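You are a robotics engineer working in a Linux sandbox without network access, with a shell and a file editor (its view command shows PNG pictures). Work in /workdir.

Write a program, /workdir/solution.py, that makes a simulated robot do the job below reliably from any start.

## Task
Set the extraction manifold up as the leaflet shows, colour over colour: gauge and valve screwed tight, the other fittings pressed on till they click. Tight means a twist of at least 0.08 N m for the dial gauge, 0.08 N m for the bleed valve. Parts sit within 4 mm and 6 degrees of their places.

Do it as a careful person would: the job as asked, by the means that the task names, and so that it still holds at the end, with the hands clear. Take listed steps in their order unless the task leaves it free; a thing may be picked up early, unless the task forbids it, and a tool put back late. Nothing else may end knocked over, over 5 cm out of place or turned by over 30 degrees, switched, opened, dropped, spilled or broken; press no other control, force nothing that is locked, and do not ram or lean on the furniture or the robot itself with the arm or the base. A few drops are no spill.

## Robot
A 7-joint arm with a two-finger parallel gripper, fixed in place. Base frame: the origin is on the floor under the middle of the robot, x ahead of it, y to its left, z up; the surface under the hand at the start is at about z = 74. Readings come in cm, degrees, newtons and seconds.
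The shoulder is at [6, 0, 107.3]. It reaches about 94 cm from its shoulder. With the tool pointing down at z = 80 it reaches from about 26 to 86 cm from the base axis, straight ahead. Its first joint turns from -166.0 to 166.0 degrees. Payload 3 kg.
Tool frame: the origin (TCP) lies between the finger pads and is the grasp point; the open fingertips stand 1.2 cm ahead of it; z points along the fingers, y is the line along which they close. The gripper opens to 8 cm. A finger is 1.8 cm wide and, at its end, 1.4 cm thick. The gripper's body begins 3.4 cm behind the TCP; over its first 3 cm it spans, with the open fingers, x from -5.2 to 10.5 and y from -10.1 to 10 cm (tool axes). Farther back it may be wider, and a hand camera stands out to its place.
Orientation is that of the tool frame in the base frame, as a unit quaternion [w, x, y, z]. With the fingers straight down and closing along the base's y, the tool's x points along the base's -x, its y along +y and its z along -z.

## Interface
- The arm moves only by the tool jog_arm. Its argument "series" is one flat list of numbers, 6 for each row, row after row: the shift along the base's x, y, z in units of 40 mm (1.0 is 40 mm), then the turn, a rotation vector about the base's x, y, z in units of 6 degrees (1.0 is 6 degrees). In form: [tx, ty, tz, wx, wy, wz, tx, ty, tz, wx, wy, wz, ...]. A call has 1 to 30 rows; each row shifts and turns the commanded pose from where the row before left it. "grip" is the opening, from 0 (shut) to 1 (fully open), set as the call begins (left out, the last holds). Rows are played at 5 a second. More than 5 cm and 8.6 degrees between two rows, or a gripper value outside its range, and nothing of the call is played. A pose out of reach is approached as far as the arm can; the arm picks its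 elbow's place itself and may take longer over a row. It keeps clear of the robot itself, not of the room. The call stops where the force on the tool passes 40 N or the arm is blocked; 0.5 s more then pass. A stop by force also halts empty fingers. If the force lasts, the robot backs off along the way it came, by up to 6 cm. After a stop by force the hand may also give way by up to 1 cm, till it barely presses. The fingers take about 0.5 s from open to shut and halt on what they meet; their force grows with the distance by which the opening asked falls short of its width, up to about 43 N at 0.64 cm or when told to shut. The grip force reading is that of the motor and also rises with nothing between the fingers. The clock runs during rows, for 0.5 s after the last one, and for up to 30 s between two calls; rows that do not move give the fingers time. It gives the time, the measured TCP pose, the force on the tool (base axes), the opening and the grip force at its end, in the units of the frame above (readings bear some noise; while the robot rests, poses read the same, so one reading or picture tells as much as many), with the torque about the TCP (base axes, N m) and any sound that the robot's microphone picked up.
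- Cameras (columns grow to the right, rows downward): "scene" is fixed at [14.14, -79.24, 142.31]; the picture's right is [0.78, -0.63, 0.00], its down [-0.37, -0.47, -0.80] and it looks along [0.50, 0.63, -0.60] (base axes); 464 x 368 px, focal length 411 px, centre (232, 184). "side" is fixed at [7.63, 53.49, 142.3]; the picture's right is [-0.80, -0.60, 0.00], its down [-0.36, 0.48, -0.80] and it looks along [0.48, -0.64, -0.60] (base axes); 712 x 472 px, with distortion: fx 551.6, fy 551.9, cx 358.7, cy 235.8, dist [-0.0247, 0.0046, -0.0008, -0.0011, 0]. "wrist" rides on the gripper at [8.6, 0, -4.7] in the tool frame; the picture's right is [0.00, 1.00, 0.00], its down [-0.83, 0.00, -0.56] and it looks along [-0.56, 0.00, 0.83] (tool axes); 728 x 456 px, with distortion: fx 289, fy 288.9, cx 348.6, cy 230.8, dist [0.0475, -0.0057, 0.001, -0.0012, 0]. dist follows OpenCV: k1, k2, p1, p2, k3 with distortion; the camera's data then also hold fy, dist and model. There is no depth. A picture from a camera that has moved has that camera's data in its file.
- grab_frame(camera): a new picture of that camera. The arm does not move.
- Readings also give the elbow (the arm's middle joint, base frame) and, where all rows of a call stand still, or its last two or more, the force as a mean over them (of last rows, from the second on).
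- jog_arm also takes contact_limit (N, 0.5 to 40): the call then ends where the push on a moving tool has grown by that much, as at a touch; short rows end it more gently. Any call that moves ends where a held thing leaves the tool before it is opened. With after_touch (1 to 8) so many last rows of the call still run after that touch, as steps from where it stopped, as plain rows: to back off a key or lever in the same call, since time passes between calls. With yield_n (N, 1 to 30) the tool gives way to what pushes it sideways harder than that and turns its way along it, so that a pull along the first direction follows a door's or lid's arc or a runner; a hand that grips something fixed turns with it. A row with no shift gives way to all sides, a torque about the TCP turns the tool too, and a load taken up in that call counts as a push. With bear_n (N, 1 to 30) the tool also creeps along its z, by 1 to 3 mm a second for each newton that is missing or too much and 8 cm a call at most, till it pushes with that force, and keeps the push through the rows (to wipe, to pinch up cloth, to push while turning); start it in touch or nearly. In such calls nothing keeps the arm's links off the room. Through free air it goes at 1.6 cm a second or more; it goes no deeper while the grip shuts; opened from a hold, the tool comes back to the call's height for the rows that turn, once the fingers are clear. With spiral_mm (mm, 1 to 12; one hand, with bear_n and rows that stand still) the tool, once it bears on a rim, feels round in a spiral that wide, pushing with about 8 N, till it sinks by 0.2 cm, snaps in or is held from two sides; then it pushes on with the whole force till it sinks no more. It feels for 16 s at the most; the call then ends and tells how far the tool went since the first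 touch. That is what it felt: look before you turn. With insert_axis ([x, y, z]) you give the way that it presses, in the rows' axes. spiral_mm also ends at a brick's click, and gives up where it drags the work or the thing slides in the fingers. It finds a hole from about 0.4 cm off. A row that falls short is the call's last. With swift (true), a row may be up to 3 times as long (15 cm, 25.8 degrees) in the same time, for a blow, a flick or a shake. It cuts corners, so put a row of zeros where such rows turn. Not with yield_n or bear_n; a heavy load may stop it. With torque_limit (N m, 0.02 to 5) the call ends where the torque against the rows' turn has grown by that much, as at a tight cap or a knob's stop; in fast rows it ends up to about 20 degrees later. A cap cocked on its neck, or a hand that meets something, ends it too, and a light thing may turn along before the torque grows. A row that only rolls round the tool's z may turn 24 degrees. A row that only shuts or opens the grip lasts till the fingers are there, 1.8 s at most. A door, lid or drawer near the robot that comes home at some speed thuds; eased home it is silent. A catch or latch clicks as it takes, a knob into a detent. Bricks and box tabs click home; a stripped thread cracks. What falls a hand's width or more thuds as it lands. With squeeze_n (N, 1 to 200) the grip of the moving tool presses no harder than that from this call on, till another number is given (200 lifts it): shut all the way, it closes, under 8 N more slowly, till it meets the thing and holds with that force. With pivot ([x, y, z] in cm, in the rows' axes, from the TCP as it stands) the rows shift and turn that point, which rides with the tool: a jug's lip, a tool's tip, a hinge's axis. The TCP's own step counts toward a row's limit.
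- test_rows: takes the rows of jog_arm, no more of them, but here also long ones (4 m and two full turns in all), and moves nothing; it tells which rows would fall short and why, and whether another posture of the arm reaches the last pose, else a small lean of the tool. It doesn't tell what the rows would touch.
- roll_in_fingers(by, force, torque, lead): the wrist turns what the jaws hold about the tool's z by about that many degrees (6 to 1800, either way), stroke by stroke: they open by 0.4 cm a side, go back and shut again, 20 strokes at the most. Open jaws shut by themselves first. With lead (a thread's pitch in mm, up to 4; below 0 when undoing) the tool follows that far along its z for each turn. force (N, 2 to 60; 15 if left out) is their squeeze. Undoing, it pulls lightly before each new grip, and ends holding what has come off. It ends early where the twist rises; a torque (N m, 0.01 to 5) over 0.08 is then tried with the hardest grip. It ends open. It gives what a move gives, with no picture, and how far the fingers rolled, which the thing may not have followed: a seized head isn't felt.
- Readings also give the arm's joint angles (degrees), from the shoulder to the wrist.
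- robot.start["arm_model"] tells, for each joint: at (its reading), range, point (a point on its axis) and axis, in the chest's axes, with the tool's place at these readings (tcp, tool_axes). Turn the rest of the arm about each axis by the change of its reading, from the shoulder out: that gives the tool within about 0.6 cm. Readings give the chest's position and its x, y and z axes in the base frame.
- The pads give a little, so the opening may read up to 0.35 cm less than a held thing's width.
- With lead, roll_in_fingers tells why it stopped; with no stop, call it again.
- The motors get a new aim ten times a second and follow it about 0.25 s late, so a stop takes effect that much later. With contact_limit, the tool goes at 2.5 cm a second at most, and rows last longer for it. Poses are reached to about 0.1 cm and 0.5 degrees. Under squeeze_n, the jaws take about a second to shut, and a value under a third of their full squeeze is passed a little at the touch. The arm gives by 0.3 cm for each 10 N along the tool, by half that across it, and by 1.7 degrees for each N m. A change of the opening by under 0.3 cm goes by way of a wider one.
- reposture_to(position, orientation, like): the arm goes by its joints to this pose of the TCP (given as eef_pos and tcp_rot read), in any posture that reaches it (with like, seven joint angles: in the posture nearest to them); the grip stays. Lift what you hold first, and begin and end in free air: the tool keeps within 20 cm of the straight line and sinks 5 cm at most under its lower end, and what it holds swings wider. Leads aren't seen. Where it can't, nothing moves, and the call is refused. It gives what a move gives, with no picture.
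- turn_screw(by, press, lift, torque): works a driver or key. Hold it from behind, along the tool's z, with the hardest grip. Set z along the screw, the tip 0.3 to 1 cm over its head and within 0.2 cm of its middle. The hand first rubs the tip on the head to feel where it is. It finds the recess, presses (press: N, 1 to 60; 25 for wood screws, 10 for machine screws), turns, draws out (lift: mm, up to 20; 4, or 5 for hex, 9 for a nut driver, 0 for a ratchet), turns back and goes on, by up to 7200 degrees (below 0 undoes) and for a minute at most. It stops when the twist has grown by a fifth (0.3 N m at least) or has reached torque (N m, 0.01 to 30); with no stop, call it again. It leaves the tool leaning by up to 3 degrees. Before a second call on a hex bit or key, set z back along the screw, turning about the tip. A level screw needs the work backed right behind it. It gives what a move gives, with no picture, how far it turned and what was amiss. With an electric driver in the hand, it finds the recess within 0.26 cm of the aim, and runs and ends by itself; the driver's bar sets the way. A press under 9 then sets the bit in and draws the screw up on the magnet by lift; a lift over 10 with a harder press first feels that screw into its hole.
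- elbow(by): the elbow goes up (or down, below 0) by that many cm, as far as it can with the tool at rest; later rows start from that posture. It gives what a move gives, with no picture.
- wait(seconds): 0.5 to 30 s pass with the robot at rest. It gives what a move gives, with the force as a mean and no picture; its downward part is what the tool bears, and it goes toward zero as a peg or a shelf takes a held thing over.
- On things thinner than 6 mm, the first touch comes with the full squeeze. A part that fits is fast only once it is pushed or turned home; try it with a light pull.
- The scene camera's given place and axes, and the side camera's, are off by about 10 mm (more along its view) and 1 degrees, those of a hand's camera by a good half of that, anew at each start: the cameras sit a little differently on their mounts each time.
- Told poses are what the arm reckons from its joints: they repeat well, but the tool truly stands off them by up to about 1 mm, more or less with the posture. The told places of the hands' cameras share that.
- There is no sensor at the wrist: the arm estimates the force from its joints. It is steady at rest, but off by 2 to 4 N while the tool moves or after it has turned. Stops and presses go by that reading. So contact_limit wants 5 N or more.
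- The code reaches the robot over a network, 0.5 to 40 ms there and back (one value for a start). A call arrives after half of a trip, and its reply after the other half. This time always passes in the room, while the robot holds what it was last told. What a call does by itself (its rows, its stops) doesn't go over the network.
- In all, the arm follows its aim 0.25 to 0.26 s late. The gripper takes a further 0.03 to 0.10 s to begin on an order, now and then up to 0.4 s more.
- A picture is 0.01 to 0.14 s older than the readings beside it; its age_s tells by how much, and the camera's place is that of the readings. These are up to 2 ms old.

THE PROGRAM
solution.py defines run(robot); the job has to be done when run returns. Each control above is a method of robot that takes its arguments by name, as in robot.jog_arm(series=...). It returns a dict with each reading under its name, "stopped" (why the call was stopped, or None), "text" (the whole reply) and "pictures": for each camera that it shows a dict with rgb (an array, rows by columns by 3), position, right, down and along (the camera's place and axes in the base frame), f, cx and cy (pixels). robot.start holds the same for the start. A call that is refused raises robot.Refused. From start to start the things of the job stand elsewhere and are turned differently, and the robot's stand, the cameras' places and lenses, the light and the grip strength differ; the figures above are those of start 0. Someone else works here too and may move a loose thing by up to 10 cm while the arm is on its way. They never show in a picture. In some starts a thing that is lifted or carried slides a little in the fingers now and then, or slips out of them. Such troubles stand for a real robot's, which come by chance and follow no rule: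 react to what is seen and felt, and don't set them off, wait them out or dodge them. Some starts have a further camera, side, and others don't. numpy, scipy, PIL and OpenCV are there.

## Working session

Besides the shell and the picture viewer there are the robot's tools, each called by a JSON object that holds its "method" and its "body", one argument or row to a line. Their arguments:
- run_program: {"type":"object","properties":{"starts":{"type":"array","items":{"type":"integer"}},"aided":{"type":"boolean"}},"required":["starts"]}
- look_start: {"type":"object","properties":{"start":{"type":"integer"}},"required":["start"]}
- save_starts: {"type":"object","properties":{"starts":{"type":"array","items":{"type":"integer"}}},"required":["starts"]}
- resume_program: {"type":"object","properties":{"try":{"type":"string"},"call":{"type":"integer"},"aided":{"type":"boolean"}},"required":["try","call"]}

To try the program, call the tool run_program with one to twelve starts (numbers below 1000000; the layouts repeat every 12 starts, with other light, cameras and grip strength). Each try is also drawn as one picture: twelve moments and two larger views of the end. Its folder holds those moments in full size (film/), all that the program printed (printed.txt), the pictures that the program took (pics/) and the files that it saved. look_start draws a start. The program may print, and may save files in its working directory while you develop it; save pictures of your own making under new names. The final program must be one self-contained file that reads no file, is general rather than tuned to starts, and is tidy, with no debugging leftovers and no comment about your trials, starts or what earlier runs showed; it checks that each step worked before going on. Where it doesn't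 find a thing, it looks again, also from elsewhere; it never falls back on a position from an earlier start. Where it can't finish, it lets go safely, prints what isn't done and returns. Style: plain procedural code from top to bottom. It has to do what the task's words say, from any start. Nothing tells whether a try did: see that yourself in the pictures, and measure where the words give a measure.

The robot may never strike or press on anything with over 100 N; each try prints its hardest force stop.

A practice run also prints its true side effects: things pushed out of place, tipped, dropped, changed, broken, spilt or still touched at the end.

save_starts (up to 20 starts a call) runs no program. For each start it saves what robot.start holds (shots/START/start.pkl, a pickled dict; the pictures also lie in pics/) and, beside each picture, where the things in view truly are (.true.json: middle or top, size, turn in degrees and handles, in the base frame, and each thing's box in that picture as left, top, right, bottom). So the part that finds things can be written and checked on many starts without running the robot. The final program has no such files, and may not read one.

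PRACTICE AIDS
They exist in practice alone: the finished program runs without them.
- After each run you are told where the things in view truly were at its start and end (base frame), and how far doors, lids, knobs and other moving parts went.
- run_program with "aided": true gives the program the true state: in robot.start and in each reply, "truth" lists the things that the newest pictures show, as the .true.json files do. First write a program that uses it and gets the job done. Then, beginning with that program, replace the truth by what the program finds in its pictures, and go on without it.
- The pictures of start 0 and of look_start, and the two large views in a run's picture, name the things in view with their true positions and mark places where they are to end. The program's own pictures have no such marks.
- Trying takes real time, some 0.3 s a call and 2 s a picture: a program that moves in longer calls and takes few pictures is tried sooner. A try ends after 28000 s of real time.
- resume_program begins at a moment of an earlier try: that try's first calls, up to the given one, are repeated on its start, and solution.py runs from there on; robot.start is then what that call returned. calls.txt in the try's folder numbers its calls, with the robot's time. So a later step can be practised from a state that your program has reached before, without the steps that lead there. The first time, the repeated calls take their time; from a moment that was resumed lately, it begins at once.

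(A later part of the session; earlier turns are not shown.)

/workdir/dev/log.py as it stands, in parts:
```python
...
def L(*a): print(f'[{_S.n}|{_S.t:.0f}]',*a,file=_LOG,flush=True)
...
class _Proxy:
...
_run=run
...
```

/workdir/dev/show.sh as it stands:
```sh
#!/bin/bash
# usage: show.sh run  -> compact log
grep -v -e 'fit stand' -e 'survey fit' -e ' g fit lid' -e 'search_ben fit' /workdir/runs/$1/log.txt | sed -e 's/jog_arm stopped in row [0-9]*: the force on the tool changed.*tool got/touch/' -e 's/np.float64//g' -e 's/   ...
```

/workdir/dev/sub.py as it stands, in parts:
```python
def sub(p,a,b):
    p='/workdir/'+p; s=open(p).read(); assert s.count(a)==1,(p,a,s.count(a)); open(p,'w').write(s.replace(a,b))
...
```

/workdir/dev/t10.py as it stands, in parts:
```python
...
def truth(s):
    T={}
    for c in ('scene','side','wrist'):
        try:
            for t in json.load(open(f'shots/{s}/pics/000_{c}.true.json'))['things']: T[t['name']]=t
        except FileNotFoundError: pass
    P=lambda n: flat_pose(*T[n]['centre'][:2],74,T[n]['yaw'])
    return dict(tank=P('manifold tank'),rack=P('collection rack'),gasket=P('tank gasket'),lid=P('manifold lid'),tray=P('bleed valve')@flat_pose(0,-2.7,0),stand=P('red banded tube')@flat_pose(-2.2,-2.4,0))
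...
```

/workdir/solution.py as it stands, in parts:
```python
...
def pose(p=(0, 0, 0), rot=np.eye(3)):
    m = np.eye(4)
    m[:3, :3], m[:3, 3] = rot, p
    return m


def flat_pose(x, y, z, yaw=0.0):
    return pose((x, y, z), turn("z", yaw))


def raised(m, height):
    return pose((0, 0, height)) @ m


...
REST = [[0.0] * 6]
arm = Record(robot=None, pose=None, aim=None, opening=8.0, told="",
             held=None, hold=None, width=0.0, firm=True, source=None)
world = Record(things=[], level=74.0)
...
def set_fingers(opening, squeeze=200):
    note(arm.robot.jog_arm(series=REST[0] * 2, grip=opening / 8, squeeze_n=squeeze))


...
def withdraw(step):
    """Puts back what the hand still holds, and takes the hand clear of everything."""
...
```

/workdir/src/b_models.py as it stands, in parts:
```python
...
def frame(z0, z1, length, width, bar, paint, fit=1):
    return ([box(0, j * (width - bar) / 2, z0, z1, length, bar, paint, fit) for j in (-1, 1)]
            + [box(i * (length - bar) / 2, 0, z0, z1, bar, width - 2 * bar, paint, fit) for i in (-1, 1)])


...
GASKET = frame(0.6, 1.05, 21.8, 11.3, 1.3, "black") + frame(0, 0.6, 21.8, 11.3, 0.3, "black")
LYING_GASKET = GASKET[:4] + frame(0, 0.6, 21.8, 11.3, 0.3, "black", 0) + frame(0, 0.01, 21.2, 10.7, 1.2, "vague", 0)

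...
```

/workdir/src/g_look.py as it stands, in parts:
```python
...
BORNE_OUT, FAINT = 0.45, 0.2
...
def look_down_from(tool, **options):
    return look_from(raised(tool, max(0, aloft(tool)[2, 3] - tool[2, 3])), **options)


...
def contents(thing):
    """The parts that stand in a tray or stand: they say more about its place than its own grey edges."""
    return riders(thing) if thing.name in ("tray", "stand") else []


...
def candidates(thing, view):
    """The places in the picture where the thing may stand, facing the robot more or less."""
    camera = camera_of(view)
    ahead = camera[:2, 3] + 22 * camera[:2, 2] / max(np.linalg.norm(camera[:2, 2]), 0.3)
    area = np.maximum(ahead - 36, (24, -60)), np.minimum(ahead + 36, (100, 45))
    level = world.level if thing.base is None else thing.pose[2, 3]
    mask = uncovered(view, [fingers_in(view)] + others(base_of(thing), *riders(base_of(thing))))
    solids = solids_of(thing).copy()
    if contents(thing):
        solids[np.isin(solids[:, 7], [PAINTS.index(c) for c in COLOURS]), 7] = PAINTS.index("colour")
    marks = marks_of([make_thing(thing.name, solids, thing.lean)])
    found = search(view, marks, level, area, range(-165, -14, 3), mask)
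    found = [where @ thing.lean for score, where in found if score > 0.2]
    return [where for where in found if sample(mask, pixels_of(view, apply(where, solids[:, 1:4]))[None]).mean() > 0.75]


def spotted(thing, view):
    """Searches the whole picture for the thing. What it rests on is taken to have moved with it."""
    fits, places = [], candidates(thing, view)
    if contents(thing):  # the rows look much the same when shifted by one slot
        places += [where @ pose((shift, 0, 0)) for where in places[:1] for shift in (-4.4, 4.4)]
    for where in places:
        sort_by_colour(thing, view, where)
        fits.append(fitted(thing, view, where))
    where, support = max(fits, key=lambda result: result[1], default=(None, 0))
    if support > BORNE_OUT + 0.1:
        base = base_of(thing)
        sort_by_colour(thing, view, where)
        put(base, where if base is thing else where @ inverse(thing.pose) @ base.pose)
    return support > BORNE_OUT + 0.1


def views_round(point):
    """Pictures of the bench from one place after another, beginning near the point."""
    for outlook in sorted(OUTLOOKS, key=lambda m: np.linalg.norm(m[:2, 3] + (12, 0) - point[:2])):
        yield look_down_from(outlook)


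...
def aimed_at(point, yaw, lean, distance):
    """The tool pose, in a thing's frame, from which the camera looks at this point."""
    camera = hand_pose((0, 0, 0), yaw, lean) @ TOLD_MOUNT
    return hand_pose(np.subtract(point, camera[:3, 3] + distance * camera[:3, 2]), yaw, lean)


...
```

```bash
cd /workdir; dev/show.sh 025_start28 190 | awk '/mount rack/{f=1} f' | grep -v 'search_ben fit'| head -24; sed -n 28,52p runs/025_start28/calls.txt | cut -c1-150; echo; dev/show.sh 025_start29 190 | grep -v 'fit '| tail -12
```

```text
[22|45] mount rack
[24|52] TRUTH rack [68.5, 17.8, 78.9] -93.0 -> [68.1, 9.1, 78.9] -93.0 0
[24|52] stays fit rack 0.06 d [ 0.36 0.02 -0.02 -0.01 -0. 0.01] err [-8.33 -0.07 -0.09] yaw -0.3 tilt 0.0/0
[24|52] search_bench rack
[28|60] stays fit rack 0.90 d [ 0.02 -0.03 0.13 -0.03 -0.02 0.02] err [ 0.03 -0.03 0.04] yaw -0.3 tilt 0.0/0
[30|62] stays fit rack 0.98 d [-0.01 0.02 0. -0.03 -0.01 -0.04] err [ 0.02 -0.01 0.04] yaw -0.3 tilt 0.1/0
[35|68] g fit rack 0.85 d [-0.03 -0. 0.02 -0.1 -0.09 0.11] err [0.03 0.02 0.05] yaw 0.5 tilt 0.1/0
[35|68] picked w 0.98 heading 79 slant 0 lean 0 room 2.49 [ 0. -0.1]
[38|72] jog_arm stopped in row 13: the held thing left the tool; the commanded pose is now the measured one [] F [1.2, 0.5, 2.5] w 0.0 []
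[38|72] * width 0.98 -> 0.0
[38|72] ! bring rack the rack slipped out of the fingers
[40|75] TRUTH rack [68.2, 9.1, 86.9] -94.0 -> [56.2, -7.8, 84.9] -70.0 44
[40|75] stays fit rack 0.00 d [0. 0. 0. 0. 0. 0.] err [-17.54 10.89 -5.95] yaw -23.3 tilt 0.1/44
[40|75] search_bench rack
[52|91] ! search_bench rack the rack is nowhere to be seen
[54|96] stays fit rack 0.00 d [0. 0. 0. 0. 0. 0.] err [-17.54 10.89 -5.95] yaw -23.3 tilt 0.1/44
[54|96] search_bench rack
[66|113] ! search_bench rack the rack is nowhere to be seen
[66|113] ! mount rack the rack could not be put in its place
[67|115] end cpu 34.519665783
28 60.1 s grab_frame
29 61.8 s jog_arm
30 61.9 s grab_frame
31 63.1 s jog_arm
32 65.2 s jog_arm
33 66.4 s jog_arm
34 67.5 s jog_arm
35 67.6 s grab_frame
36 68.9 s jog_arm
37 68.9 s grab_frame
38 72.5 s jog_arm
39 75.1 s jog_arm
40 75.2 s grab_frame
41 79.1 s jog_arm
42 79.2 s grab_frame
43 81.8 s jog_arm
44 81.8 s grab_frame
45 84.2 s jog_arm
46 84.2 s grab_frame
47 86.8 s jog_arm
48 86.9 s grab_frame
49 89.0 s jog_arm
50 89.1 s grab_frame
51 91.2 s jog_arm
52 91.2 s grab_frame

[218|320] touch [] F [1.2, -1.1, 3.8] w 1.2 []
[219|321] touch [] F [2.3, 0.1, 4.2] w 1.2 []
[220|323] touch [] F [2.9, -1.7, 1.2] w 1.2 []
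[220|323] ! hook_over gasket the gasket does not go over the rim
[221|324] jog_arm stopped in row 3: the held thing left the tool; the commanded pose is now the measured one [] F [-0.7, -0.9, -0.8] w 0.0 []
[221|324] * width 1.2 -> 0.0
[221|324] ! bring gasket the gasket slipped out of the fingers
[224|328] TRUTH gasket [58.6, -10.4, 86.9] -109.0 -> [59.0, -10.7, 86.0] -109.0 4
[224|328] search_bench gasket
[236|344] ! search_bench gasket the gasket is nowhere to be seen
[236|344] ! mount gasket the gasket could not be put in its place
[237|346] end cpu 50.576352072
```

```bash
cd /workdir; for r in runs/0*; do [ -f $r/log.txt ] || continue; grep -n -e 'left the tool' -e 'slipped out' $r/log.txt | head -1 | while IFS=: read ln rest; do if ! sed -n "$((ln-3)),${ln}p" $r/log.txt | grep -q DROP; then echo "$r $(sed -n "1,${ln}p" $r/log.txt | grep mount | tail -1) $(sed -n "1,${ln}p" $r/log.txt | grep picked | tail -1 | cut -c1-12) slip $(echo $rest | cut -c1-10) :: $(sed -n "$ln,\$p" $r/log.txt | grep TRUTH | head -1 | sed 's/  */ /g' | cut -c1-110)"; fi; done; done
```

```text
runs/015_start0 [22|38] mount rack  slip [30|51] !  :: [32|52] TRUTH rack [69.9, 18.8, 78.9] -88.0 -> [72.1, 18.3, 78.9] -92.0 0
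runs/016_start0 [235|303] mount gauge [245|316]    slip [247|318]  :: [249|319] TRUTH gauge [55.3, -33.6, 85.1] -113.0 -> [53.7, -38.2, 78.7] 76.0 127
runs/022_start13 [267|588] mount right stopper [277|607]    slip [279|610]  :: [304|647] TRUTH red stopcock [52.3, -6.5, 90.8] -95.0 -> [52.4, -6.5, 89.1] -95.0 0
runs/022_start14 [22|42] mount rack  slip [32|58] !  :: [34|61] TRUTH rack [69.1, 14.9, 81.9] -90.0 -> [72.1, 14.5, 78.9] -87.0 0
runs/022_start19 [329|677] mount green stopcock [318|663]    slip [339|692]  :: 
runs/022_start21 [180|274] mount gauge [190|290]    slip [192|292]  :: [194|297] TRUTH gauge [53.6, -27.8, 85.1] -108.0 -> [64.7, -31.6, 75.9] -108.0 180
runs/024_start12 [181|279] mount gauge [190|294]    slip [194|299]  :: [196|300] TRUTH gauge [55.2, -33.6, 80.1] -113.0 -> [55.8, -35.4, 77.9] -113.0 0
runs/025_start24 [63|104] mount green tube [72|116]     slip [76|121] ! :: [78|123] TRUTH green tube [84.8, 10.1, 81.9] -101.0 -> [83.8, 13.7, 78.0] -172.0 90
runs/025_start25 [63|109] mount green tube [72|121]     slip [76|127] ! :: [78|128] TRUTH green tube [84.7, 9.9, 81.9] -95.0 -> [92.5, 9.7, 74.8] 52.0 90
runs/025_start26 [44|76] mount red tube [53|88]    p slip [57|94] !  :: [59|95] TRUTH red tube [83.9, 11.1, 81.9] -84.0 -> [83.9, 9.3, 80.4] -89.0 29
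runs/025_start27 [44|78] mount red tube [53|90]    p slip [57|95] !  :: [59|97] TRUTH red tube [86.0, 16.9, 81.9] -71.0 -> [84.5, 18.1, 81.5] -71.0 0
runs/025_start28 [22|45] mount rack [35|68]    p slip [38|72] jo :: [40|75] TRUTH rack [68.2, 9.1, 86.9] -94.0 -> [56.2, -7.8, 84.9] -70.0 44
runs/025_start29 [63|105] mount green tube [72|117]     slip [76|123] ! :: [78|124] TRUTH green tube [87.0, 9.0, 81.9] -77.0 -> [84.4, 11.0, 81.5] -75.0 0
```

```bash
cd /workdir; cp -r src src_v3; cat > dev/p1.py <<'EOF'
exec(open('dev/sub.py').read())
sub('b_models','''LYING_GASKET = GASKET[:4] + frame(0, 0.6, 21.8, 11.3, 0.3, "black", 0) + frame(0, 0.01, 21.2, 10.7, 1.2, "vague", 0)''',
'''LYING_GASKET = GASKET[:4] + frame(0, 0.6, 21.8, 11.3, 0.3, "black", 0) + frame(0, 0.01, 22.3, 11.8, 1.75, "vague", 0)''')
EOF
cat dev/sub.py; python3 dev/p1.py; grep -n LYING src/b_models.py
```

```text
def sub(p,a,b):
    p='/workdir/'+p; s=open(p).read(); assert s.count(a)==1,(p,a,s.count(a)); open(p,'w').write(s.replace(a,b))
def between(p,a,b,new):
    p='/workdir/'+p; s=open(p).read(); i=s.index(a); j=s.index(b,i) if b else len(s); open(p,'w').write(s[:i]+new+s[j:])
45:LYING_GASKET = GASKET[:4] + frame(0, 0.6, 21.8, 11.3, 0.3, "black", 0) + frame(0, 0.01, 21.2, 10.7, 1.2, "vague", 0)Traceback (most recent call last):
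  File "/workdir/dev/p1.py", line 2, in <module>
    sub('b_models','''LYING_GASKET = GASKET[:4] + frame(0, 0.6, 21.8, 11.3, 0.3, "black", 0) + frame(0, 0.01, 21.2, 10.7, 1.2, "vague", 0)''',
    ~~~^^^^^^^^^^^^^^^^^^^^^^^^^^^^^^^^^^^^^^^^^^^^^^^^^^^^^^^^^^^^^^^^^^^^^^^^^^^^^^^^^^^^^^^^^^^^^^^^^^^^^^^^^^^^^^^^^^^^^^^^^^^^^^^^^^^^^^^
    '''LYING_GASKET = GASKET[:4] + frame(0, 0.6, 21.8, 11.3, 0.3, "black", 0) + frame(0, 0.01, 22.3, 11.8, 1.75, "vague", 0)''')
    ^^^^^^^^^^^^^^^^^^^^^^^^^^^^^^^^^^^^^^^^^^^^^^^^^^^^^^^^^^^^^^^^^^^^^^^^^^^^^^^^^^^^^^^^^^^^^^^^^^^^^^^^^^^^^^^^^^^^^^^^^^^^
  File "<string>", line 2, in sub
FileNotFoundError: [Errno 2] No such file or directory: '/workdir/b_models'
```

```bash
cd /workdir; sed -i "s/sub('b_models'/sub('src\/b_models.py'/" dev/p1.py; cat >> dev/p1.py <<'EOF'
sub('src/g_look.py','''    """The places in the picture where the thing may stand, facing the robot more or less."""''',
'''    """The places in the picture where the thing may stand, facing the robot more or less, the likeliest first."""''')
sub('src/g_look.py','''    where, support = max(fits, key=lambda result: result[1], default=(None, 0))
''','''    if not contents(thing):  # edges alone may take a shadow for a side
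        fits = [result for result in fits if result[1] > BORNE_OUT + 0.1][:1]
    where, support = max(fits, key=lambda result: result[1], default=(None, 0))
''')
EOF
python3 dev/p1.py
cat > dev/inject.py <<'EOF'


# ---- development: deliberate drops in the middle of a move, and going on after a failed step
import random as _random
_DROP=Record(rng=None,at=None,count={},plan=lambda name,k,rng: rng.uniform(0.7,6) if k==0 and rng.random()<(0.4 if 'tube' in name else 0.25) else None)
_pick=pick
def pick(step,grasp):
    name=step.part.name
    if _DROP.rng is None: _DROP.rng=_random.Random(int(world.things[0].pose[0,3]*100000))
    k=_DROP.count.get(name,0); _DROP.count[name]=k+1
    _DROP.delay=_DROP.plan(name,k,_DROP.rng); _DROP.at=None
    return _pick(step,grasp)
class _Dropper:
    def __init__(s,r): s.r=r; s.start=r.start; s.Refused=r.Refused
    def __getattr__(s,k): return getattr(s.r,k)
    def jog_arm(s,series,**kw):
        if arm.held and getattr(_DROP,'delay',None) is not None and 'snap' not in arm.told:
            if _DROP.at is None: _DROP.at=_S.t+_DROP.delay
            n=len(series)//6; k=int(max(0,(_DROP.at-_S.t)*5))
            if k<n:
                L(' * DROP',arm.held.name,round(_DROP.delay,1)); _DROP.delay=None
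                if k: s.r.jog_arm(series=series[:6*k],**kw)
                s.r.jog_arm(series=(series[6*k:]+[0.0]*18)[:18],grip=min(1,(arm.opening+1.0)/8))
                r=dict(s.r.jog_arm(series=REST[0]*4,grip=0,squeeze_n=200)); r['stopped']='the held thing left the tool'
                return r
        return s.r.jog_arm(series=series,**kw)
def run(robot):
    t0=_time.process_time(); _run(_Dropper(_Proxy(robot))); L('end cpu',_time.process_time()-t0)
_attempt=attempt
def attempt(step):
    try: return _attempt(step)
    except Trouble as e:
        step.fails=getattr(step,'fails',0)+(3 if 'nowhere' in str(e) else 1)
        if step.fails>6: step.stuck=True
        raise
_mount=mount
_SKIPPED=[]
def mount(step):
    if 'cartridge' in step.part.name and step.part.name.split()[0]+' stopcock' in _SKIPPED: return
    try: _mount(step)
    except Trouble as e:
        if step.big: raise
        print('SKIP',step.part.name); L(' * SKIP',step.part.name); _SKIPPED.append(step.part.name)
        withdraw(step)
        if arm.held: arm.held=None; set_fingers(8)
        step.part.base=step.part.pose=None; world.things=[t for t in world.things if t is not step.part]
EOF
cat > dev/x_big.py <<'EOF'

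# ---- development: drop big parts and take pictures of where they land
_ls=leaflet_steps
def leaflet_steps():
    return [s for s in _ls() if s.big]
def _plan(name,k,rng):
    if not hasattr(_DROP,'first'): _DROP.first=rng.choice(['rack','rack','gasket','lid'])
    order=['rack','gasket','lid']
    return rng.uniform(3,9) if order.index(name)>=order.index(_DROP.first) and k<2 else None
_DROP.plan=_plan
_hover=hover_over
class _End(BaseException): pass
def hover_over(step):
    part=step.part
    if part.near is not None:
        near,part.near=part.near,None
        look_down_from(flat_pose(*near) @ aimed_at((0, 0, 0), -90, -20, 34),grip=1)
        t=_S.truth.get(part.name,[None])[0]; L(' * LANDED',part.name,t and (t['centre'],t['yaw'],t['tilt']))
        if t is None or t['tilt']>3 or t['centre'][2]-t['size'][2]/2>74.5:
            c=np.array(t['centre']) if t else near
            for yaw in (0,-180,-135,-45): look_down_from(raised(flat_pose(*c) @ aimed_at((0, 0, 0), yaw, -20, 32),0))
            for v in views_round(near): pass
            raise _End()
    return _hover(step)
_run2=run
def run(robot):
    try: _run2(robot)
    except _End: pass
EOF
dev/mk.sh dev/log.py dev/inject.py dev/x_big.py; python3 -c "import ast;ast.parse(open('solution.py').read())"
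```

```text
(no output)
```

{"method": "run_program", "body": {
  "starts": [12,13,14,15,16,17,18,19,20,21,22,23],
  "aided": true
}}

```text
start 12: the program ran to its end; ended at 210 s after 130 calls; force stops 0; side effects: none; picture: runs/026_start12/film.png
truly, at the start (base frame, cm): manifold tank middle [61.6, -10.1, 79.7], turned -110.0 degrees; collection rack middle [69.9, 18.8, 78.9], turned -88.0 degrees; tank gasket middle [56.4, 15.0, 74.5], turned -99.0 degrees; manifold lid middle [70.5, -36.2, 77.0], turned -108.0 degrees; red banded tube middle [85.6, 14.4, 78.9], turned -101.0 degrees; yellow banded tube middle [87.2, 23.1, 78.9], turned -101.0 degrees; green banded tube middle [84.8, 10.1, 78.9], turned -101.0 degrees; blue banded tube middle [86.4, 18.7, 78.9], turned -101.0 degrees; dial gauge middle [55.3, -33.6, 77.1], turned -113.0 degrees; bleed valve middle [52.3, -40.8, 76.9], turned -113.0 degrees; hose nipple middle [50.6, -44.8, 77.4], turned -113.0 degrees; port stopper middle [43.9, -46.8, 76.5], turned -113.0 degrees; port stopper middle [48.9, -48.9, 76.5], turned -113.0 degrees; red stopcock middle [48.6, -34.5, 77.2], turned -113.0 degrees; yellow stopcock middle [45.2, -42.6, 77.2], turned -113.0 degrees; green stopcock middle [50.3, -30.4, 77.2], turned -113.0 degrees
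truly, at the end (base frame, cm): manifold tank middle [61.6, -10.1, 79.7], turned -110.0 degrees; collection rack middle [61.7, -10.0, 79.9], turned -110.0 degrees; tank gasket middle [61.6, -10.1, 85.3], turned -110.0 degrees; manifold lid middle [61.5, -10.1, 86.3], turned -110.0 degrees; red banded tube middle [85.6, 14.4, 78.9], turned -101.0 degrees; yellow banded tube middle [87.2, 23.1, 78.9], turned -101.0 degrees; green banded tube middle [84.8, 10.1, 78.9], turned -101.0 degrees; blue banded tube middle [86.4, 18.7, 78.9], turned -101.0 degrees; dial gauge middle [55.3, -33.6, 77.1], turned -113.0 degrees; bleed valve middle [52.3, -40.8, 76.9], turned -113.0 degrees; hose nipple middle [50.6, -44.8, 77.4], turned -113.0 degrees; port stopper middle [43.9, -46.8, 76.5], turned -113.0 degrees; port stopper middle [48.9, -48.9, 76.5], turned -113.0 degrees; red stopcock middle [48.6, -34.5, 77.2], turned -113.0 degrees; yellow stopcock middle [45.2, -42.6, 77.2], turned -113.0 degrees; green stopcock middle [50.3, -30.4, 77.2], turned -113.0 degrees
Trouble: the lid slipped out of the fingers.
Trouble: the fingers did not get round the lid.

start 13: the program ran to its end; ended at 168 s after 107 calls; force stops 0; side effects: none; picture: runs/026_start13/film.png
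truly, at the start (base frame, cm): manifold tank middle [54.4, -11.4, 79.7], turned -95.0 degrees; collection rack middle [69.3, 13.5, 78.9], turned -90.0 degrees; tank gasket middle [47.6, 17.5, 74.5], turned -102.0 degrees; manifold lid middle [69.1, -39.2, 77.0], turned -96.0 degrees; red banded tube middle [85.1, 14.2, 78.9], turned -95.0 degrees; yellow banded tube middle [85.9, 22.9, 78.9], turned -95.0 degrees; green banded tube middle [84.7, 9.8, 78.9], turned -95.0 degrees; blue banded tube middle [85.5, 18.5, 78.9], turned -95.0 degrees; dial gauge middle [57.9, -30.2, 77.1], turned -101.0 degrees; bleed valve middle [56.5, -37.8, 76.9], turned -101.0 degrees; hose nipple middle [55.6, -42.1, 77.4], turned -101.0 degrees; port stopper middle [49.5, -45.4, 76.5], turned -101.0 degrees; port stopper middle [54.8, -46.5, 76.5], turned -101.0 degrees; red stopcock middle [51.6, -32.4, 77.2], turned -101.0 degrees; yellow stopcock middle [49.9, -41.0, 77.2], turned -101.0 degrees; green stopcock middle [52.4, -28.1, 77.2], turned -101.0 degrees
truly, at the end (base frame, cm): manifold tank middle [54.4, -11.4, 79.7], turned -95.0 degrees; collection rack middle [54.5, -11.4, 79.9], turned -96.0 degrees; tank gasket middle [54.4, -11.4, 85.3], turned -95.0 degrees; manifold lid middle [54.3, -11.4, 86.3], turned -95.0 degrees; red banded tube middle [85.1, 14.2, 78.9], turned -95.0 degrees; yellow banded tube middle [85.9, 22.9, 78.9], turned -95.0 degrees; green banded tube middle [84.7, 9.8, 78.9], turned -95.0 degrees; blue banded tube middle [85.5, 18.5, 78.9], turned -95.0 degrees; dial gauge middle [57.9, -30.2, 77.1], turned -101.0 degrees; bleed valve middle [56.5, -37.8, 76.9], turned -101.0 degrees; hose nipple middle [55.6, -42.1, 77.4], turned -101.0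 degrees; port stopper middle [49.5, -45.4, 76.5], turned -101.0 degrees; port stopper middle [54.8, -46.5, 76.5], turned -101.0 degrees; red stopcock middle [51.6, -32.4, 77.2], turned -101.0 degrees; yellow stopcock middle [49.9, -41.0, 77.2], turned -101.0 degrees; green stopcock middle [52.4, -28.1, 77.2], turned -101.0 degrees
Trouble: the lid slipped out of the fingers.

start 14: the program ran to its end; ended at 131 s after 80 calls; force stops 0; side effects: none; picture: runs/026_start14/film.png
truly, at the start (base frame, cm): manifold tank middle [59.5, -10.9, 79.7], turned -74.0 degrees; collection rack middle [69.1, 14.8, 78.9], turned -90.0 degrees; tank gasket middle [55.0, 19.0, 74.5], turned -102.0 degrees; manifold lid middle [70.9, -38.9, 77.0], turned -94.0 degrees; red banded tube middle [83.9, 11.1, 78.9], turned -84.0 degrees; yellow banded tube middle [83.0, 19.9, 78.9], turned -84.0 degrees; green banded tube middle [84.3, 6.7, 78.9], turned -84.0 degrees; blue banded tube middle [83.4, 15.5, 78.9], turned -84.0 degrees; dial gauge middle [49.2, -28.7, 77.1], turned -71.0 degrees; bleed valve middle [51.7, -36.1, 76.9], turned -71.0 degrees; hose nipple middle [53.1, -40.2, 77.4], turned -71.0 degrees; port stopper middle [49.4, -46.1, 76.5], turned -71.0 degrees; port stopper middle [54.5, -44.4, 76.5], turned -71.0 degrees; red stopcock middle [44.8, -33.8, 77.2], turned -71.0 degrees; yellow stopcock middle [47.6, -42.1, 77.2], turned -71.0 degrees; green stopcock middle [43.4, -29.6, 77.2], turned -71.0 degrees
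truly, at the end (base frame, cm): manifold tank middle [59.5, -10.9, 79.7], turned -74.0 degrees; collection rack middle [59.6, -10.9, 79.9], turned -74.0 degrees; tank gasket middle [54.8, -12.2, 85.4], turned -74.0 degrees; manifold lid middle [70.9, -38.9, 77.0], turned -94.0 degrees; red banded tube middle [83.9, 11.1, 78.9], turned -84.0 degrees; yellow banded tube middle [83.0, 19.9, 78.9], turned -84.0 degrees; green banded tube middle [84.3, 6.7, 78.9], turned -84.0 degrees; blue banded tube middle [83.4, 15.5, 78.9], turned -84.0 degrees; dial gauge middle [49.2, -28.7, 77.1], turned -71.0 degrees; bleed valve middle [51.7, -36.1, 76.9], turned -71.0 degrees; hose nipple middle [53.1, -40.2, 77.4], turned -71.0 degrees; port stopper middle [49.4, -46.1, 76.5], turned -71.0 degrees; port stopper middle [54.5, -44.4, 76.5], turned -71.0 degrees; red stopcock middle [44.8, -33.8, 77.2], turned -71.0 degrees; yellow stopcock middle [47.6, -42.1, 77.2], turned -71.0 degrees; green stopcock middle [43.4, -29.6, 77.2], turned -71.0 degrees
Trouble: the gasket slipped out of the fingers.

start 15: the program ran to its end; ended at 98 s after 60 calls; force stops 0; side effects: none; picture: runs/026_start15/film.png
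truly, at the start (base frame, cm): manifold tank middle [59.6, -10.2, 79.7], turned -94.0 degrees; collection rack middle [68.4, 15.3, 78.9], turned -88.0 degrees; tank gasket middle [43.1, 10.4, 74.5], turned -94.0 degrees; manifold lid middle [67.9, -38.7, 77.0], turned -114.0 degrees; red banded tube middle [86.0, 16.9, 78.9], turned -71.0 degrees; yellow banded tube middle [83.0, 25.1, 78.9], turned -71.0 degrees; green banded tube middle [87.5, 12.7, 78.9], turned -71.0 degrees; blue banded tube middle [84.5, 21.0, 78.9], turned -71.0 degrees; dial gauge middle [52.6, -28.2, 77.1], turned -102.0 degrees; bleed valve middle [50.9, -35.8, 76.9], turned -102.0 degrees; hose nipple middle [50.0, -40.1, 77.4], turned -102.0 degrees; port stopper middle [43.8, -43.3, 76.5], turned -102.0 degrees; port stopper middle [49.1, -44.4, 76.5], turned -102.0 degrees; red stopcock middle [46.2, -30.3, 77.2], turned -102.0 degrees; yellow stopcock middle [44.3, -38.9, 77.2], turned -102.0 degrees; green stopcock middle [47.1, -26.0, 77.2], turned -102.0 degrees
truly, at the end (base frame, cm): manifold tank middle [59.6, -10.2, 79.7], turned -94.0 degrees; collection rack middle [48.3, -10.0, 77.6], turned -94.0 degrees; tank gasket middle [43.1, 10.4, 74.5], turned -94.0 degrees; manifold lid middle [67.9, -38.7, 77.0], turned -114.0 degrees; red banded tube middle [86.0, 16.9, 78.9], turned -71.0 degrees; yellow banded tube middle [83.0, 25.1, 78.9], turned -71.0 degrees; green banded tube middle [87.5, 12.7, 78.9], turned -71.0 degrees; blue banded tube middle [84.5, 21.0, 78.9], turned -71.0 degrees; dial gauge middle [52.6, -28.2, 77.1], turned -102.0 degrees; bleed valve middle [50.9, -35.8, 76.9], turned -102.0 degrees; hose nipple middle [50.0, -40.1, 77.4], turned -102.0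 degrees; port stopper middle [43.8, -43.3, 76.5], turned -102.0 degrees; port stopper middle [49.1, -44.4, 76.5], turned -102.0 degrees; red stopcock middle [46.2, -30.3, 77.2], turned -102.0 degrees; yellow stopcock middle [44.3, -38.9, 77.2], turned -102.0 degrees; green stopcock middle [47.1, -26.0, 77.2], turned -102.0 degrees
Trouble: the rack slipped out of the fingers.

start 16: the program ran to its end; ended at 133 s after 86 calls; force stops 0; side effects: none; picture: runs/026_start16/film.png
truly, at the start (base frame, cm): manifold tank middle [56.8, -9.4, 79.7], turned -70.0 degrees; collection rack middle [68.5, 17.8, 78.9], turned -93.0 degrees; tank gasket middle [52.9, 16.8, 74.5], turned -73.0 degrees; manifold lid middle [69.6, -37.5, 77.0], turned -117.0 degrees; red banded tube middle [86.1, 16.2, 78.9], turned -77.0 degrees; yellow banded tube middle [84.1, 24.8, 78.9], turned -77.0 degrees; green banded tube middle [87.1, 11.9, 78.9], turned -77.0 degrees; blue banded tube middle [85.1, 20.5, 78.9], turned -77.0 degrees; dial gauge middle [54.9, -29.9, 77.1], turned -103.0 degrees; bleed valve middle [53.1, -37.5, 76.9], turned -103.0 degrees; hose nipple middle [52.1, -41.8, 77.4], turned -103.0 degrees; port stopper middle [45.8, -44.8, 76.5], turned -103.0 degrees; port stopper middle [51.1, -46.1, 76.5], turned -103.0 degrees; red stopcock middle [48.5, -31.9, 77.2], turned -103.0 degrees; yellow stopcock middle [46.4, -40.5, 77.2], turned -103.0 degrees; green stopcock middle [49.5, -27.6, 77.2], turned -103.0 degrees
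truly, at the end (base frame, cm): manifold tank middle [56.8, -9.4, 79.7], turned -70.0 degrees; collection rack middle [56.6, -9.5, 79.9], turned -70.0 degrees; tank gasket middle [52.9, 16.8, 74.5], turned -73.0 degrees; manifold lid middle [69.6, -37.5, 77.0], turned -117.0 degrees; red banded tube middle [86.1, 16.2, 78.9], turned -77.0 degrees; yellow banded tube middle [84.1, 24.8, 78.9], turned -77.0 degrees; green banded tube middle [87.1, 11.9, 78.9], turned -77.0 degrees; blue banded tube middle [85.1, 20.5, 78.9], turned -77.0 degrees; dial gauge middle [54.9, -29.9, 77.1], turned -103.0 degrees; bleed valve middle [53.1, -37.5, 76.9], turned -103.0 degrees; hose nipple middle [52.1, -41.8, 77.4], turned -103.0 degrees; port stopper middle [45.8, -44.8, 76.5], turned -103.0 degrees; port stopper middle [51.1, -46.1, 76.5], turned -103.0 degrees; red stopcock middle [48.5, -31.9, 77.2], turned -103.0 degrees; yellow stopcock middle [46.4, -40.5, 77.2], turned -103.0 degrees; green stopcock middle [49.5, -27.6, 77.2], turned -103.0 degrees
Trouble: the rack slipped out of the fingers.
Trouble: the rack slipped out of the fingers.

start 17: the program ran to its end; ended at 199 s after 129 calls; force stops 0; side effects: none; picture: runs/026_start17/film.png
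truly, at the start (base frame, cm): manifold tank middle [58.2, -11.5, 79.7], turned -109.0 degrees; collection rack middle [69.1, 16.1, 78.9], turned -100.0 degrees; tank gasket middle [44.4, 15.9, 74.5], turned -84.0 degrees; manifold lid middle [71.4, -38.6, 77.0], turned -92.0 degrees; red banded tube middle [86.0, 13.3, 78.9], turned -77.0 degrees; yellow banded tube middle [84.0, 21.9, 78.9], turned -77.0 degrees; green banded tube middle [87.0, 9.0, 78.9], turned -77.0 degrees; blue banded tube middle [85.0, 17.6, 78.9], turned -77.0 degrees; dial gauge middle [58.3, -31.2, 77.1], turned -111.0 degrees; bleed valve middle [55.5, -38.5, 76.9], turned -111.0 degrees; hose nipple middle [53.9, -42.6, 77.4], turned -111.0 degrees; port stopper middle [47.3, -44.7, 76.5], turned -111.0 degrees; port stopper middle [52.3, -46.7, 76.5], turned -111.0 degrees; red stopcock middle [51.7, -32.2, 77.2], turned -111.0 degrees; yellow stopcock middle [48.5, -40.4, 77.2], turned -111.0 degrees; green stopcock middle [53.3, -28.2, 77.2], turned -111.0 degrees
truly, at the end (base frame, cm): manifold tank middle [58.2, -11.5, 79.7], turned -109.0 degrees; collection rack middle [58.2, -11.4, 79.9], turned -109.0 degrees; tank gasket middle [58.2, -11.5, 85.3], turned -109.0 degrees; manifold lid middle [30.0, 0.6, 76.7], turned -117.0 degrees; red banded tube middle [86.0, 13.3, 78.9], turned -77.0 degrees; yellow banded tube middle [84.0, 21.9, 78.9], turned -77.0 degrees; green banded tube middle [87.0, 9.0, 78.9], turned -77.0 degrees; blue banded tube middle [85.0, 17.6, 78.9], turned -77.0 degrees; dial gauge middle [58.3, -31.2, 77.1], turned -111.0 degrees; bleed valve middle [55.5, -38.5, 76.9], turned -111.0 degrees; hose nipple middle [53.9, -42.6, 77.4], turned -111.0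 degrees; port stopper middle [47.3, -44.7, 76.5], turned -111.0 degrees; port stopper middle [52.3, -46.7, 76.5], turned -111.0 degrees; red stopcock middle [51.7, -32.2, 77.2], turned -111.0 degrees; yellow stopcock middle [48.5, -40.4, 77.2], turned -111.0 degrees; green stopcock middle [53.3, -28.2, 77.2], turned -111.0 degrees
Trouble: the lid slipped out of the fingers.
Trouble: the lid slipped out of the fingers.

start 18: the program ran to its end; ended at 112 s after 75 calls; force stops 0; side effects: none; picture: runs/026_start18/film.png
truly, at the start (base frame, cm): manifold tank middle [56.7, -11.1, 79.7], turned -62.0 degrees; collection rack middle [67.9, 16.5, 78.9], turned -90.0 degrees; tank gasket middle [50.4, 18.9, 74.5], turned -90.0 degrees; manifold lid middle [74.3, -34.6, 77.0], turned -89.0 degrees; red banded tube middle [85.2, 16.8, 78.9], turned -80.0 degrees; yellow banded tube middle [83.7, 25.5, 78.9], turned -80.0 degrees; green banded tube middle [86.0, 12.5, 78.9], turned -80.0 degrees; blue banded tube middle [84.5, 21.1, 78.9], turned -80.0 degrees; dial gauge middle [59.4, -32.6, 77.1], turned -89.0 degrees; bleed valve middle [59.6, -40.4, 76.9], turned -89.0 degrees; hose nipple middle [59.7, -44.8, 77.4], turned -89.0 degrees; port stopper middle [54.3, -49.3, 76.5], turned -89.0 degrees; port stopper middle [59.7, -49.2, 76.5], turned -89.0 degrees; red stopcock middle [53.7, -36.1, 77.2], turned -89.0 degrees; yellow stopcock middle [53.8, -44.9, 77.2], turned -89.0 degrees; green stopcock middle [53.6, -31.7, 77.2], turned -89.0 degrees
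truly, at the end (base frame, cm): manifold tank middle [56.7, -11.1, 79.7], turned -62.0 degrees; collection rack middle [51.6, -4.0, 90.4], turned -68.0 degrees; tank gasket middle [50.4, 18.9, 74.5], turned -90.0 degrees; manifold lid middle [74.3, -34.6, 77.0], turned -89.0 degrees; red banded tube middle [85.2, 16.8, 78.9], turned -80.0 degrees; yellow banded tube middle [83.7, 25.5, 78.9], turned -80.0 degrees; green banded tube middle [86.0, 12.5, 78.9], turned -80.0 degrees; blue banded tube middle [84.5, 21.1, 78.9], turned -80.0 degrees; dial gauge middle [59.4, -32.6, 77.1], turned -89.0 degrees; bleed valve middle [59.6, -40.4, 76.9], turned -89.0 degrees; hose nipple middle [59.7, -44.8, 77.4], turned -89.0 degrees; port stopper middle [54.3, -49.3, 76.5], turned -89.0 degrees; port stopper middle [59.7, -49.2, 76.5], turned -89.0 degrees; red stopcock middle [53.7, -36.1, 77.2], turned -89.0 degrees; yellow stopcock middle [53.8, -44.9, 77.2], turned -89.0 degrees; green stopcock middle [53.6, -31.7, 77.2], turned -89.0 degrees
Trouble: the rack slipped out of the fingers.
Trouble: the rack slipped out of the fingers.

start 19: the program ran to its end; ended at 129 s after 87 calls; force stops 0; side effects: none; picture: runs/026_start19/film.png
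truly, at the start (base frame, cm): manifold tank middle [55.8, -10.0, 79.7], turned -110.0 degrees; collection rack middle [69.5, 16.3, 78.9], turned -82.0 degrees; tank gasket middle [56.7, 14.4, 74.5], turned -92.0 degrees; manifold lid middle [71.9, -28.9, 77.0], turned -92.0 degrees; red banded tube middle [85.0, 15.0, 78.9], turned -97.0 degrees; yellow banded tube middle [86.1, 23.8, 78.9], turned -97.0 degrees; green banded tube middle [84.5, 10.7, 78.9], turned -97.0 degrees; blue banded tube middle [85.6, 19.4, 78.9], turned -97.0 degrees; dial gauge middle [54.5, -31.8, 77.1], turned -88.0 degrees; bleed valve middle [54.7, -39.6, 76.9], turned -88.0 degrees; hose nipple middle [54.9, -44.0, 77.4], turned -88.0 degrees; port stopper middle [49.6, -48.6, 76.5], turned -88.0 degrees; port stopper middle [55.0, -48.4, 76.5], turned -88.0 degrees; red stopcock middle [48.8, -35.4, 77.2], turned -88.0 degrees; yellow stopcock middle [49.0, -44.2, 77.2], turned -88.0 degrees; green stopcock middle [48.6, -31.0, 77.2], turned -88.0 degrees
truly, at the end (base frame, cm): manifold tank middle [55.8, -10.0, 79.7], turned -110.0 degrees; collection rack middle [38.7, -1.3, 78.9], turned 173.0 degrees; tank gasket middle [56.7, 14.4, 74.5], turned -92.0 degrees; manifold lid middle [71.9, -28.9, 77.0], turned -92.0 degrees; red banded tube middle [85.1, 15.0, 78.9], turned -97.0 degrees; yellow banded tube middle [86.1, 23.8, 78.9], turned -97.0 degrees; green banded tube middle [84.5, 10.7, 78.9], turned -97.0 degrees; blue banded tube middle [85.6, 19.4, 78.9], turned -97.0 degrees; dial gauge middle [54.5, -31.8, 77.1], turned -88.0 degrees; bleed valve middle [54.7, -39.6, 76.9], turned -88.0 degrees; hose nipple middle [54.9, -44.0, 77.4], turned -88.0 degrees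; port stopper middle [49.6, -48.6, 76.5], turned -88.0 degrees; port stopper middle [55.0, -48.4, 76.5], turned -88.0 degrees; red stopcock middle [48.8, -35.4, 77.2], turned -88.0 degrees; yellow stopcock middle [49.0, -44.2, 77.2], turned -88.0 degrees; green stopcock middle [48.6, -31.0, 77.2], turned -88.0 degrees
Trouble: the rack slipped out of the fingers.
Trouble: the rack slipped out of the fingers.
Trouble: the rack is nowhere to be seen.
Trouble: the rack is nowhere to be seen.
Stopped: the rack could not be put in its place. Not done: rack, gasket, lid.

start 20: the program ran to its end; ended at 150 s after 98 calls; force stops 1, the hardest at 40 N; side effects: none; picture: runs/026_start20/film.png
truly, at the start (base frame, cm): manifold tank middle [61.6, -9.9, 79.7], turned -63.0 degrees; collection rack middle [68.3, 14.1, 78.9], turned -86.0 degrees; tank gasket middle [55.0, 18.2, 74.5], turned -85.0 degrees; manifold lid middle [64.9, -38.8, 77.0], turned -92.0 degrees; red banded tube middle [86.8, 12.7, 78.9], turned -78.0 degrees; yellow banded tube middle [84.9, 21.3, 78.9], turned -78.0 degrees; green banded tube middle [87.7, 8.4, 78.9], turned -78.0 degrees; blue banded tube middle [85.8, 17.0, 78.9], turned -78.0 degrees; dial gauge middle [49.4, -27.2, 77.1], turned -81.0 degrees; bleed valve middle [50.5, -34.9, 76.9], turned -81.0 degrees; hose nipple middle [51.2, -39.3, 77.4], turned -81.0 degrees; port stopper middle [46.5, -44.4, 76.5], turned -81.0 degrees; port stopper middle [51.8, -43.6, 76.5], turned -81.0 degrees; red stopcock middle [44.1, -31.4, 77.2], turned -81.0 degrees; yellow stopcock middle [45.4, -40.1, 77.2], turned -81.0 degrees; green stopcock middle [43.5, -27.1, 77.2], turned -81.0 degrees
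truly, at the end (base frame, cm): manifold tank middle [61.6, -9.9, 79.7], turned -63.0 degrees; collection rack middle [53.0, -14.7, 78.9], turned -63.0 degrees; tank gasket middle [55.0, 18.2, 74.5], turned -85.0 degrees; manifold lid middle [64.9, -38.8, 77.0], turned -92.0 degrees; red banded tube middle [86.8, 12.7, 78.9], turned -78.0 degrees; yellow banded tube middle [84.9, 21.3, 78.9], turned -78.0 degrees; green banded tube middle [87.7, 8.4, 78.9], turned -78.0 degrees; blue banded tube middle [85.8, 17.0, 78.9], turned -78.0 degrees; dial gauge middle [49.4, -27.2, 77.1], turned -81.0 degrees; bleed valve middle [50.5, -34.9, 76.9], turned -81.0 degrees; hose nipple middle [51.2, -39.3, 77.4], turned -81.0 degrees; port stopper middle [46.5, -44.4, 76.5], turned -81.0 degrees; port stopper middle [51.8, -43.6, 76.5], turned -81.0 degrees; red stopcock middle [44.1, -31.4, 77.2], turned -81.0 degrees; yellow stopcock middle [45.4, -40.1, 77.2], turned -81.0 degrees; green stopcock middle [43.5, -27.1, 77.2], turned -81.0 degrees
Trouble: the rack slipped out of the fingers.
Trouble: the rack slipped out of the fingers.
Trouble: the fingers did not get round the rack.
Trouble: the fingers did not get round the rack.
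Trouble: the fingers did not get round the rack.
Trouble: the fingers did not get round the rack.
Trouble: the fingers did not get round the rack.
Stopped: the rack could not be put in its place. Not done: rack, gasket, lid.

start 21: the program ran to its end; ended at 219 s after 132 calls; force stops 0; side effects: none; picture: runs/026_start21/film.png
truly, at the start (base frame, cm): manifold tank middle [55.7, -9.8, 79.7], turned -94.0 degrees; collection rack middle [69.9, 9.8, 78.9], turned -90.0 degrees; tank gasket middle [55.3, 15.7, 74.5], turned -88.0 degrees; manifold lid middle [64.7, -39.4, 77.0], turned -86.0 degrees; red banded tube middle [84.2, 15.5, 78.9], turned -88.0 degrees; yellow banded tube middle [83.8, 24.3, 78.9], turned -88.0 degrees; green banded tube middle [84.3, 11.1, 78.9], turned -88.0 degrees; blue banded tube middle [84.0, 19.9, 78.9], turned -88.0 degrees; dial gauge middle [53.6, -27.8, 77.1], turned -108.0 degrees; bleed valve middle [51.1, -35.2, 76.9], turned -108.0 degrees; hose nipple middle [49.7, -39.3, 77.4], turned -108.0 degrees; port stopper middle [43.2, -41.8, 76.5], turned -108.0 degrees; port stopper middle [48.4, -43.5, 76.5], turned -108.0 degrees; red stopcock middle [47.0, -29.2, 77.2], turned -108.0 degrees; yellow stopcock middle [44.2, -37.5, 77.2], turned -108.0 degrees; green stopcock middle [48.3, -25.0, 77.2], turned -108.0 degrees
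truly, at the end (base frame, cm): manifold tank middle [55.7, -9.8, 79.7], turned -94.0 degrees; collection rack middle [55.7, -9.9, 79.9], turned -94.0 degrees; tank gasket middle [55.8, -9.9, 85.3], turned -94.0 degrees; manifold lid middle [39.6, -8.6, 77.0], turned -94.0 degrees; red banded tube middle [84.2, 15.5, 78.9], turned -88.0 degrees; yellow banded tube middle [83.8, 24.3, 78.9], turned -88.0 degrees; green banded tube middle [84.3, 11.1, 78.9], turned -88.0 degrees; blue banded tube middle [84.0, 19.9, 78.9], turned -88.0 degrees; dial gauge middle [53.6, -27.8, 77.1], turned -108.0 degrees; bleed valve middle [51.1, -35.2, 76.9], turned -108.0 degrees; hose nipple middle [49.7, -39.3, 77.4], turned -108.0 degrees; port stopper middle [43.2, -41.8, 76.5], turned -108.0 degrees; port stopper middle [48.4, -43.5, 76.5], turned -108.0 degrees; red stopcock middle [47.0, -29.2, 77.2], turned -108.0 degrees; yellow stopcock middle [44.2, -37.5, 77.2], turned -108.0 degrees; green stopcock middle [48.3, -25.0, 77.2], turned -108.0 degrees
Trouble: the lid slipped out of the fingers.
Trouble: the fingers did not get round the lid.
Trouble: the fingers did not get round the lid.
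Trouble: the fingers did not get round the lid.
Trouble: the fingers did not get round the lid.
Trouble: the fingers did not get round the lid.
Trouble: the fingers did not get round the lid.
Stopped: the lid could not be put in its place. Not done: lid.

start 22: the program ran to its end; ended at 128 s after 79 calls; force stops 0; side effects: none; picture: runs/026_start22/film.png
truly, at the start (base frame, cm): manifold tank middle [61.6, -9.6, 79.7], turned -100.0 degrees; collection rack middle [69.9, 13.5, 78.9], turned -91.0 degrees; tank gasket middle [53.8, 15.4, 74.5], turned -92.0 degrees; manifold lid middle [70.2, -35.1, 77.0], turned -85.0 degrees; red banded tube middle [85.3, 12.7, 78.9], turned -118.0 degrees; yellow banded tube middle [89.5, 20.5, 78.9], turned -118.0 degrees; green banded tube middle [83.2, 8.8, 78.9], turned -118.0 degrees; blue banded tube middle [87.4, 16.6, 78.9], turned -118.0 degrees; dial gauge middle [43.5, -16.0, 77.1], turned -67.0 degrees; bleed valve middle [46.5, -23.2, 76.9], turned -67.0 degrees; hose nipple middle [48.2, -27.2, 77.4], turned -67.0 degrees; port stopper middle [44.9, -33.4, 76.5], turned -67.0 degrees; port stopper middle [49.9, -31.3, 76.5], turned -67.0 degrees; red stopcock middle [39.5, -21.3, 77.2], turned -67.0 degrees; yellow stopcock middle [42.8, -29.5, 77.2], turned -67.0 degrees; green stopcock middle [37.8, -17.3, 77.2], turned -67.0 degrees
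truly, at the end (base frame, cm): manifold tank middle [61.6, -9.6, 79.7], turned -100.0 degrees; collection rack middle [61.6, -9.7, 79.9], turned -100.0 degrees; tank gasket middle [58.1, -9.1, 85.5], turned -100.0 degrees; manifold lid middle [70.2, -35.1, 77.0], turned -85.0 degrees; red banded tube middle [85.3, 12.7, 78.9], turned -118.0 degrees; yellow banded tube middle [89.5, 20.5, 78.9], turned -118.0 degrees; green banded tube middle [83.2, 8.8, 78.9], turned -118.0 degrees; blue banded tube middle [87.4, 16.6, 78.9], turned -118.0 degrees; dial gauge middle [43.5, -16.0, 77.1], turned -67.0 degrees; bleed valve middle [46.5, -23.2, 76.9], turned -67.0 degrees; hose nipple middle [48.2, -27.2, 77.4], turned -67.0 degrees; port stopper middle [44.9, -33.4, 76.5], turned -67.0 degrees; port stopper middle [49.9, -31.3, 76.5], turned -67.0 degrees; red stopcock middle [39.5, -21.3, 77.2], turned -67.0 degrees; yellow stopcock middle [42.8, -29.5, 77.2], turned -67.0 degrees; green stopcock middle [37.8, -17.3, 77.2], turned -67.0 degrees
Trouble: the gasket slipped out of the fingers.

start 23: the program ran to its end; ended at 101 s after 62 calls; force stops 0; side effects: none; picture: runs/026_start23/film.png
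truly, at the start (base frame, cm): manifold tank middle [62.4, -9.2, 79.7], turned -111.0 degrees; collection rack middle [71.7, 16.7, 78.9], turned -94.0 degrees; tank gasket middle [57.6, 15.9, 74.5], turned -86.0 degrees; manifold lid middle [62.3, -40.4, 77.0], turned -98.0 degrees; red banded tube middle [87.8, 15.3, 78.9], turned -80.0 degrees; yellow banded tube middle [86.3, 23.9, 78.9], turned -80.0 degrees; green banded tube middle [88.6, 10.9, 78.9], turned -80.0 degrees; blue banded tube middle [87.0, 19.6, 78.9], turned -80.0 degrees; dial gauge middle [48.0, -25.0, 77.1], turned -97.0 degrees; bleed valve middle [47.0, -32.7, 76.9], turned -97.0 degrees; hose nipple middle [46.5, -37.1, 77.4], turned -97.0 degrees; port stopper middle [40.7, -40.9, 76.5], turned -97.0 degrees; port stopper middle [46.0, -41.5, 76.5], turned -97.0 degrees; red stopcock middle [41.8, -27.7, 77.2], turned -97.0 degrees; yellow stopcock middle [40.7, -36.4, 77.2], turned -97.0 degrees; green stopcock middle [42.3, -23.3, 77.2], turned -97.0 degrees
truly, at the end (base frame, cm): manifold tank middle [62.4, -9.2, 79.7], turned -111.0 degrees; collection rack middle [62.4, -9.3, 79.9], turned -111.0 degrees; tank gasket middle [57.6, 15.9, 74.5], turned -86.0 degrees; manifold lid middle [62.3, -40.4, 77.0], turned -98.0 degrees; red banded tube middle [87.8, 15.3, 78.9], turned -80.0 degrees; yellow banded tube middle [86.3, 23.9, 78.9], turned -80.0 degrees; green banded tube middle [88.6, 10.9, 78.9], turned -80.0 degrees; blue banded tube middle [87.0, 19.6, 78.9], turned -80.0 degrees; dial gauge middle [48.0, -25.0, 77.1], turned -97.0 degrees; bleed valve middle [47.0, -32.7, 76.9], turned -97.0 degrees; hose nipple middle [46.5, -37.1, 77.4], turned -97.0 degrees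; port stopper middle [40.7, -40.9, 76.5], turned -97.0 degrees; port stopper middle [46.0, -41.5, 76.5], turned -97.0 degrees; red stopcock middle [41.8, -27.7, 77.2], turned -97.0 degrees; yellow stopcock middle [40.7, -36.4, 77.2], turned -97.0 degrees; green stopcock middle [42.3, -23.3, 77.2], turned -97.0 degrees
Trouble: the rack slipped out of the fingers.
```

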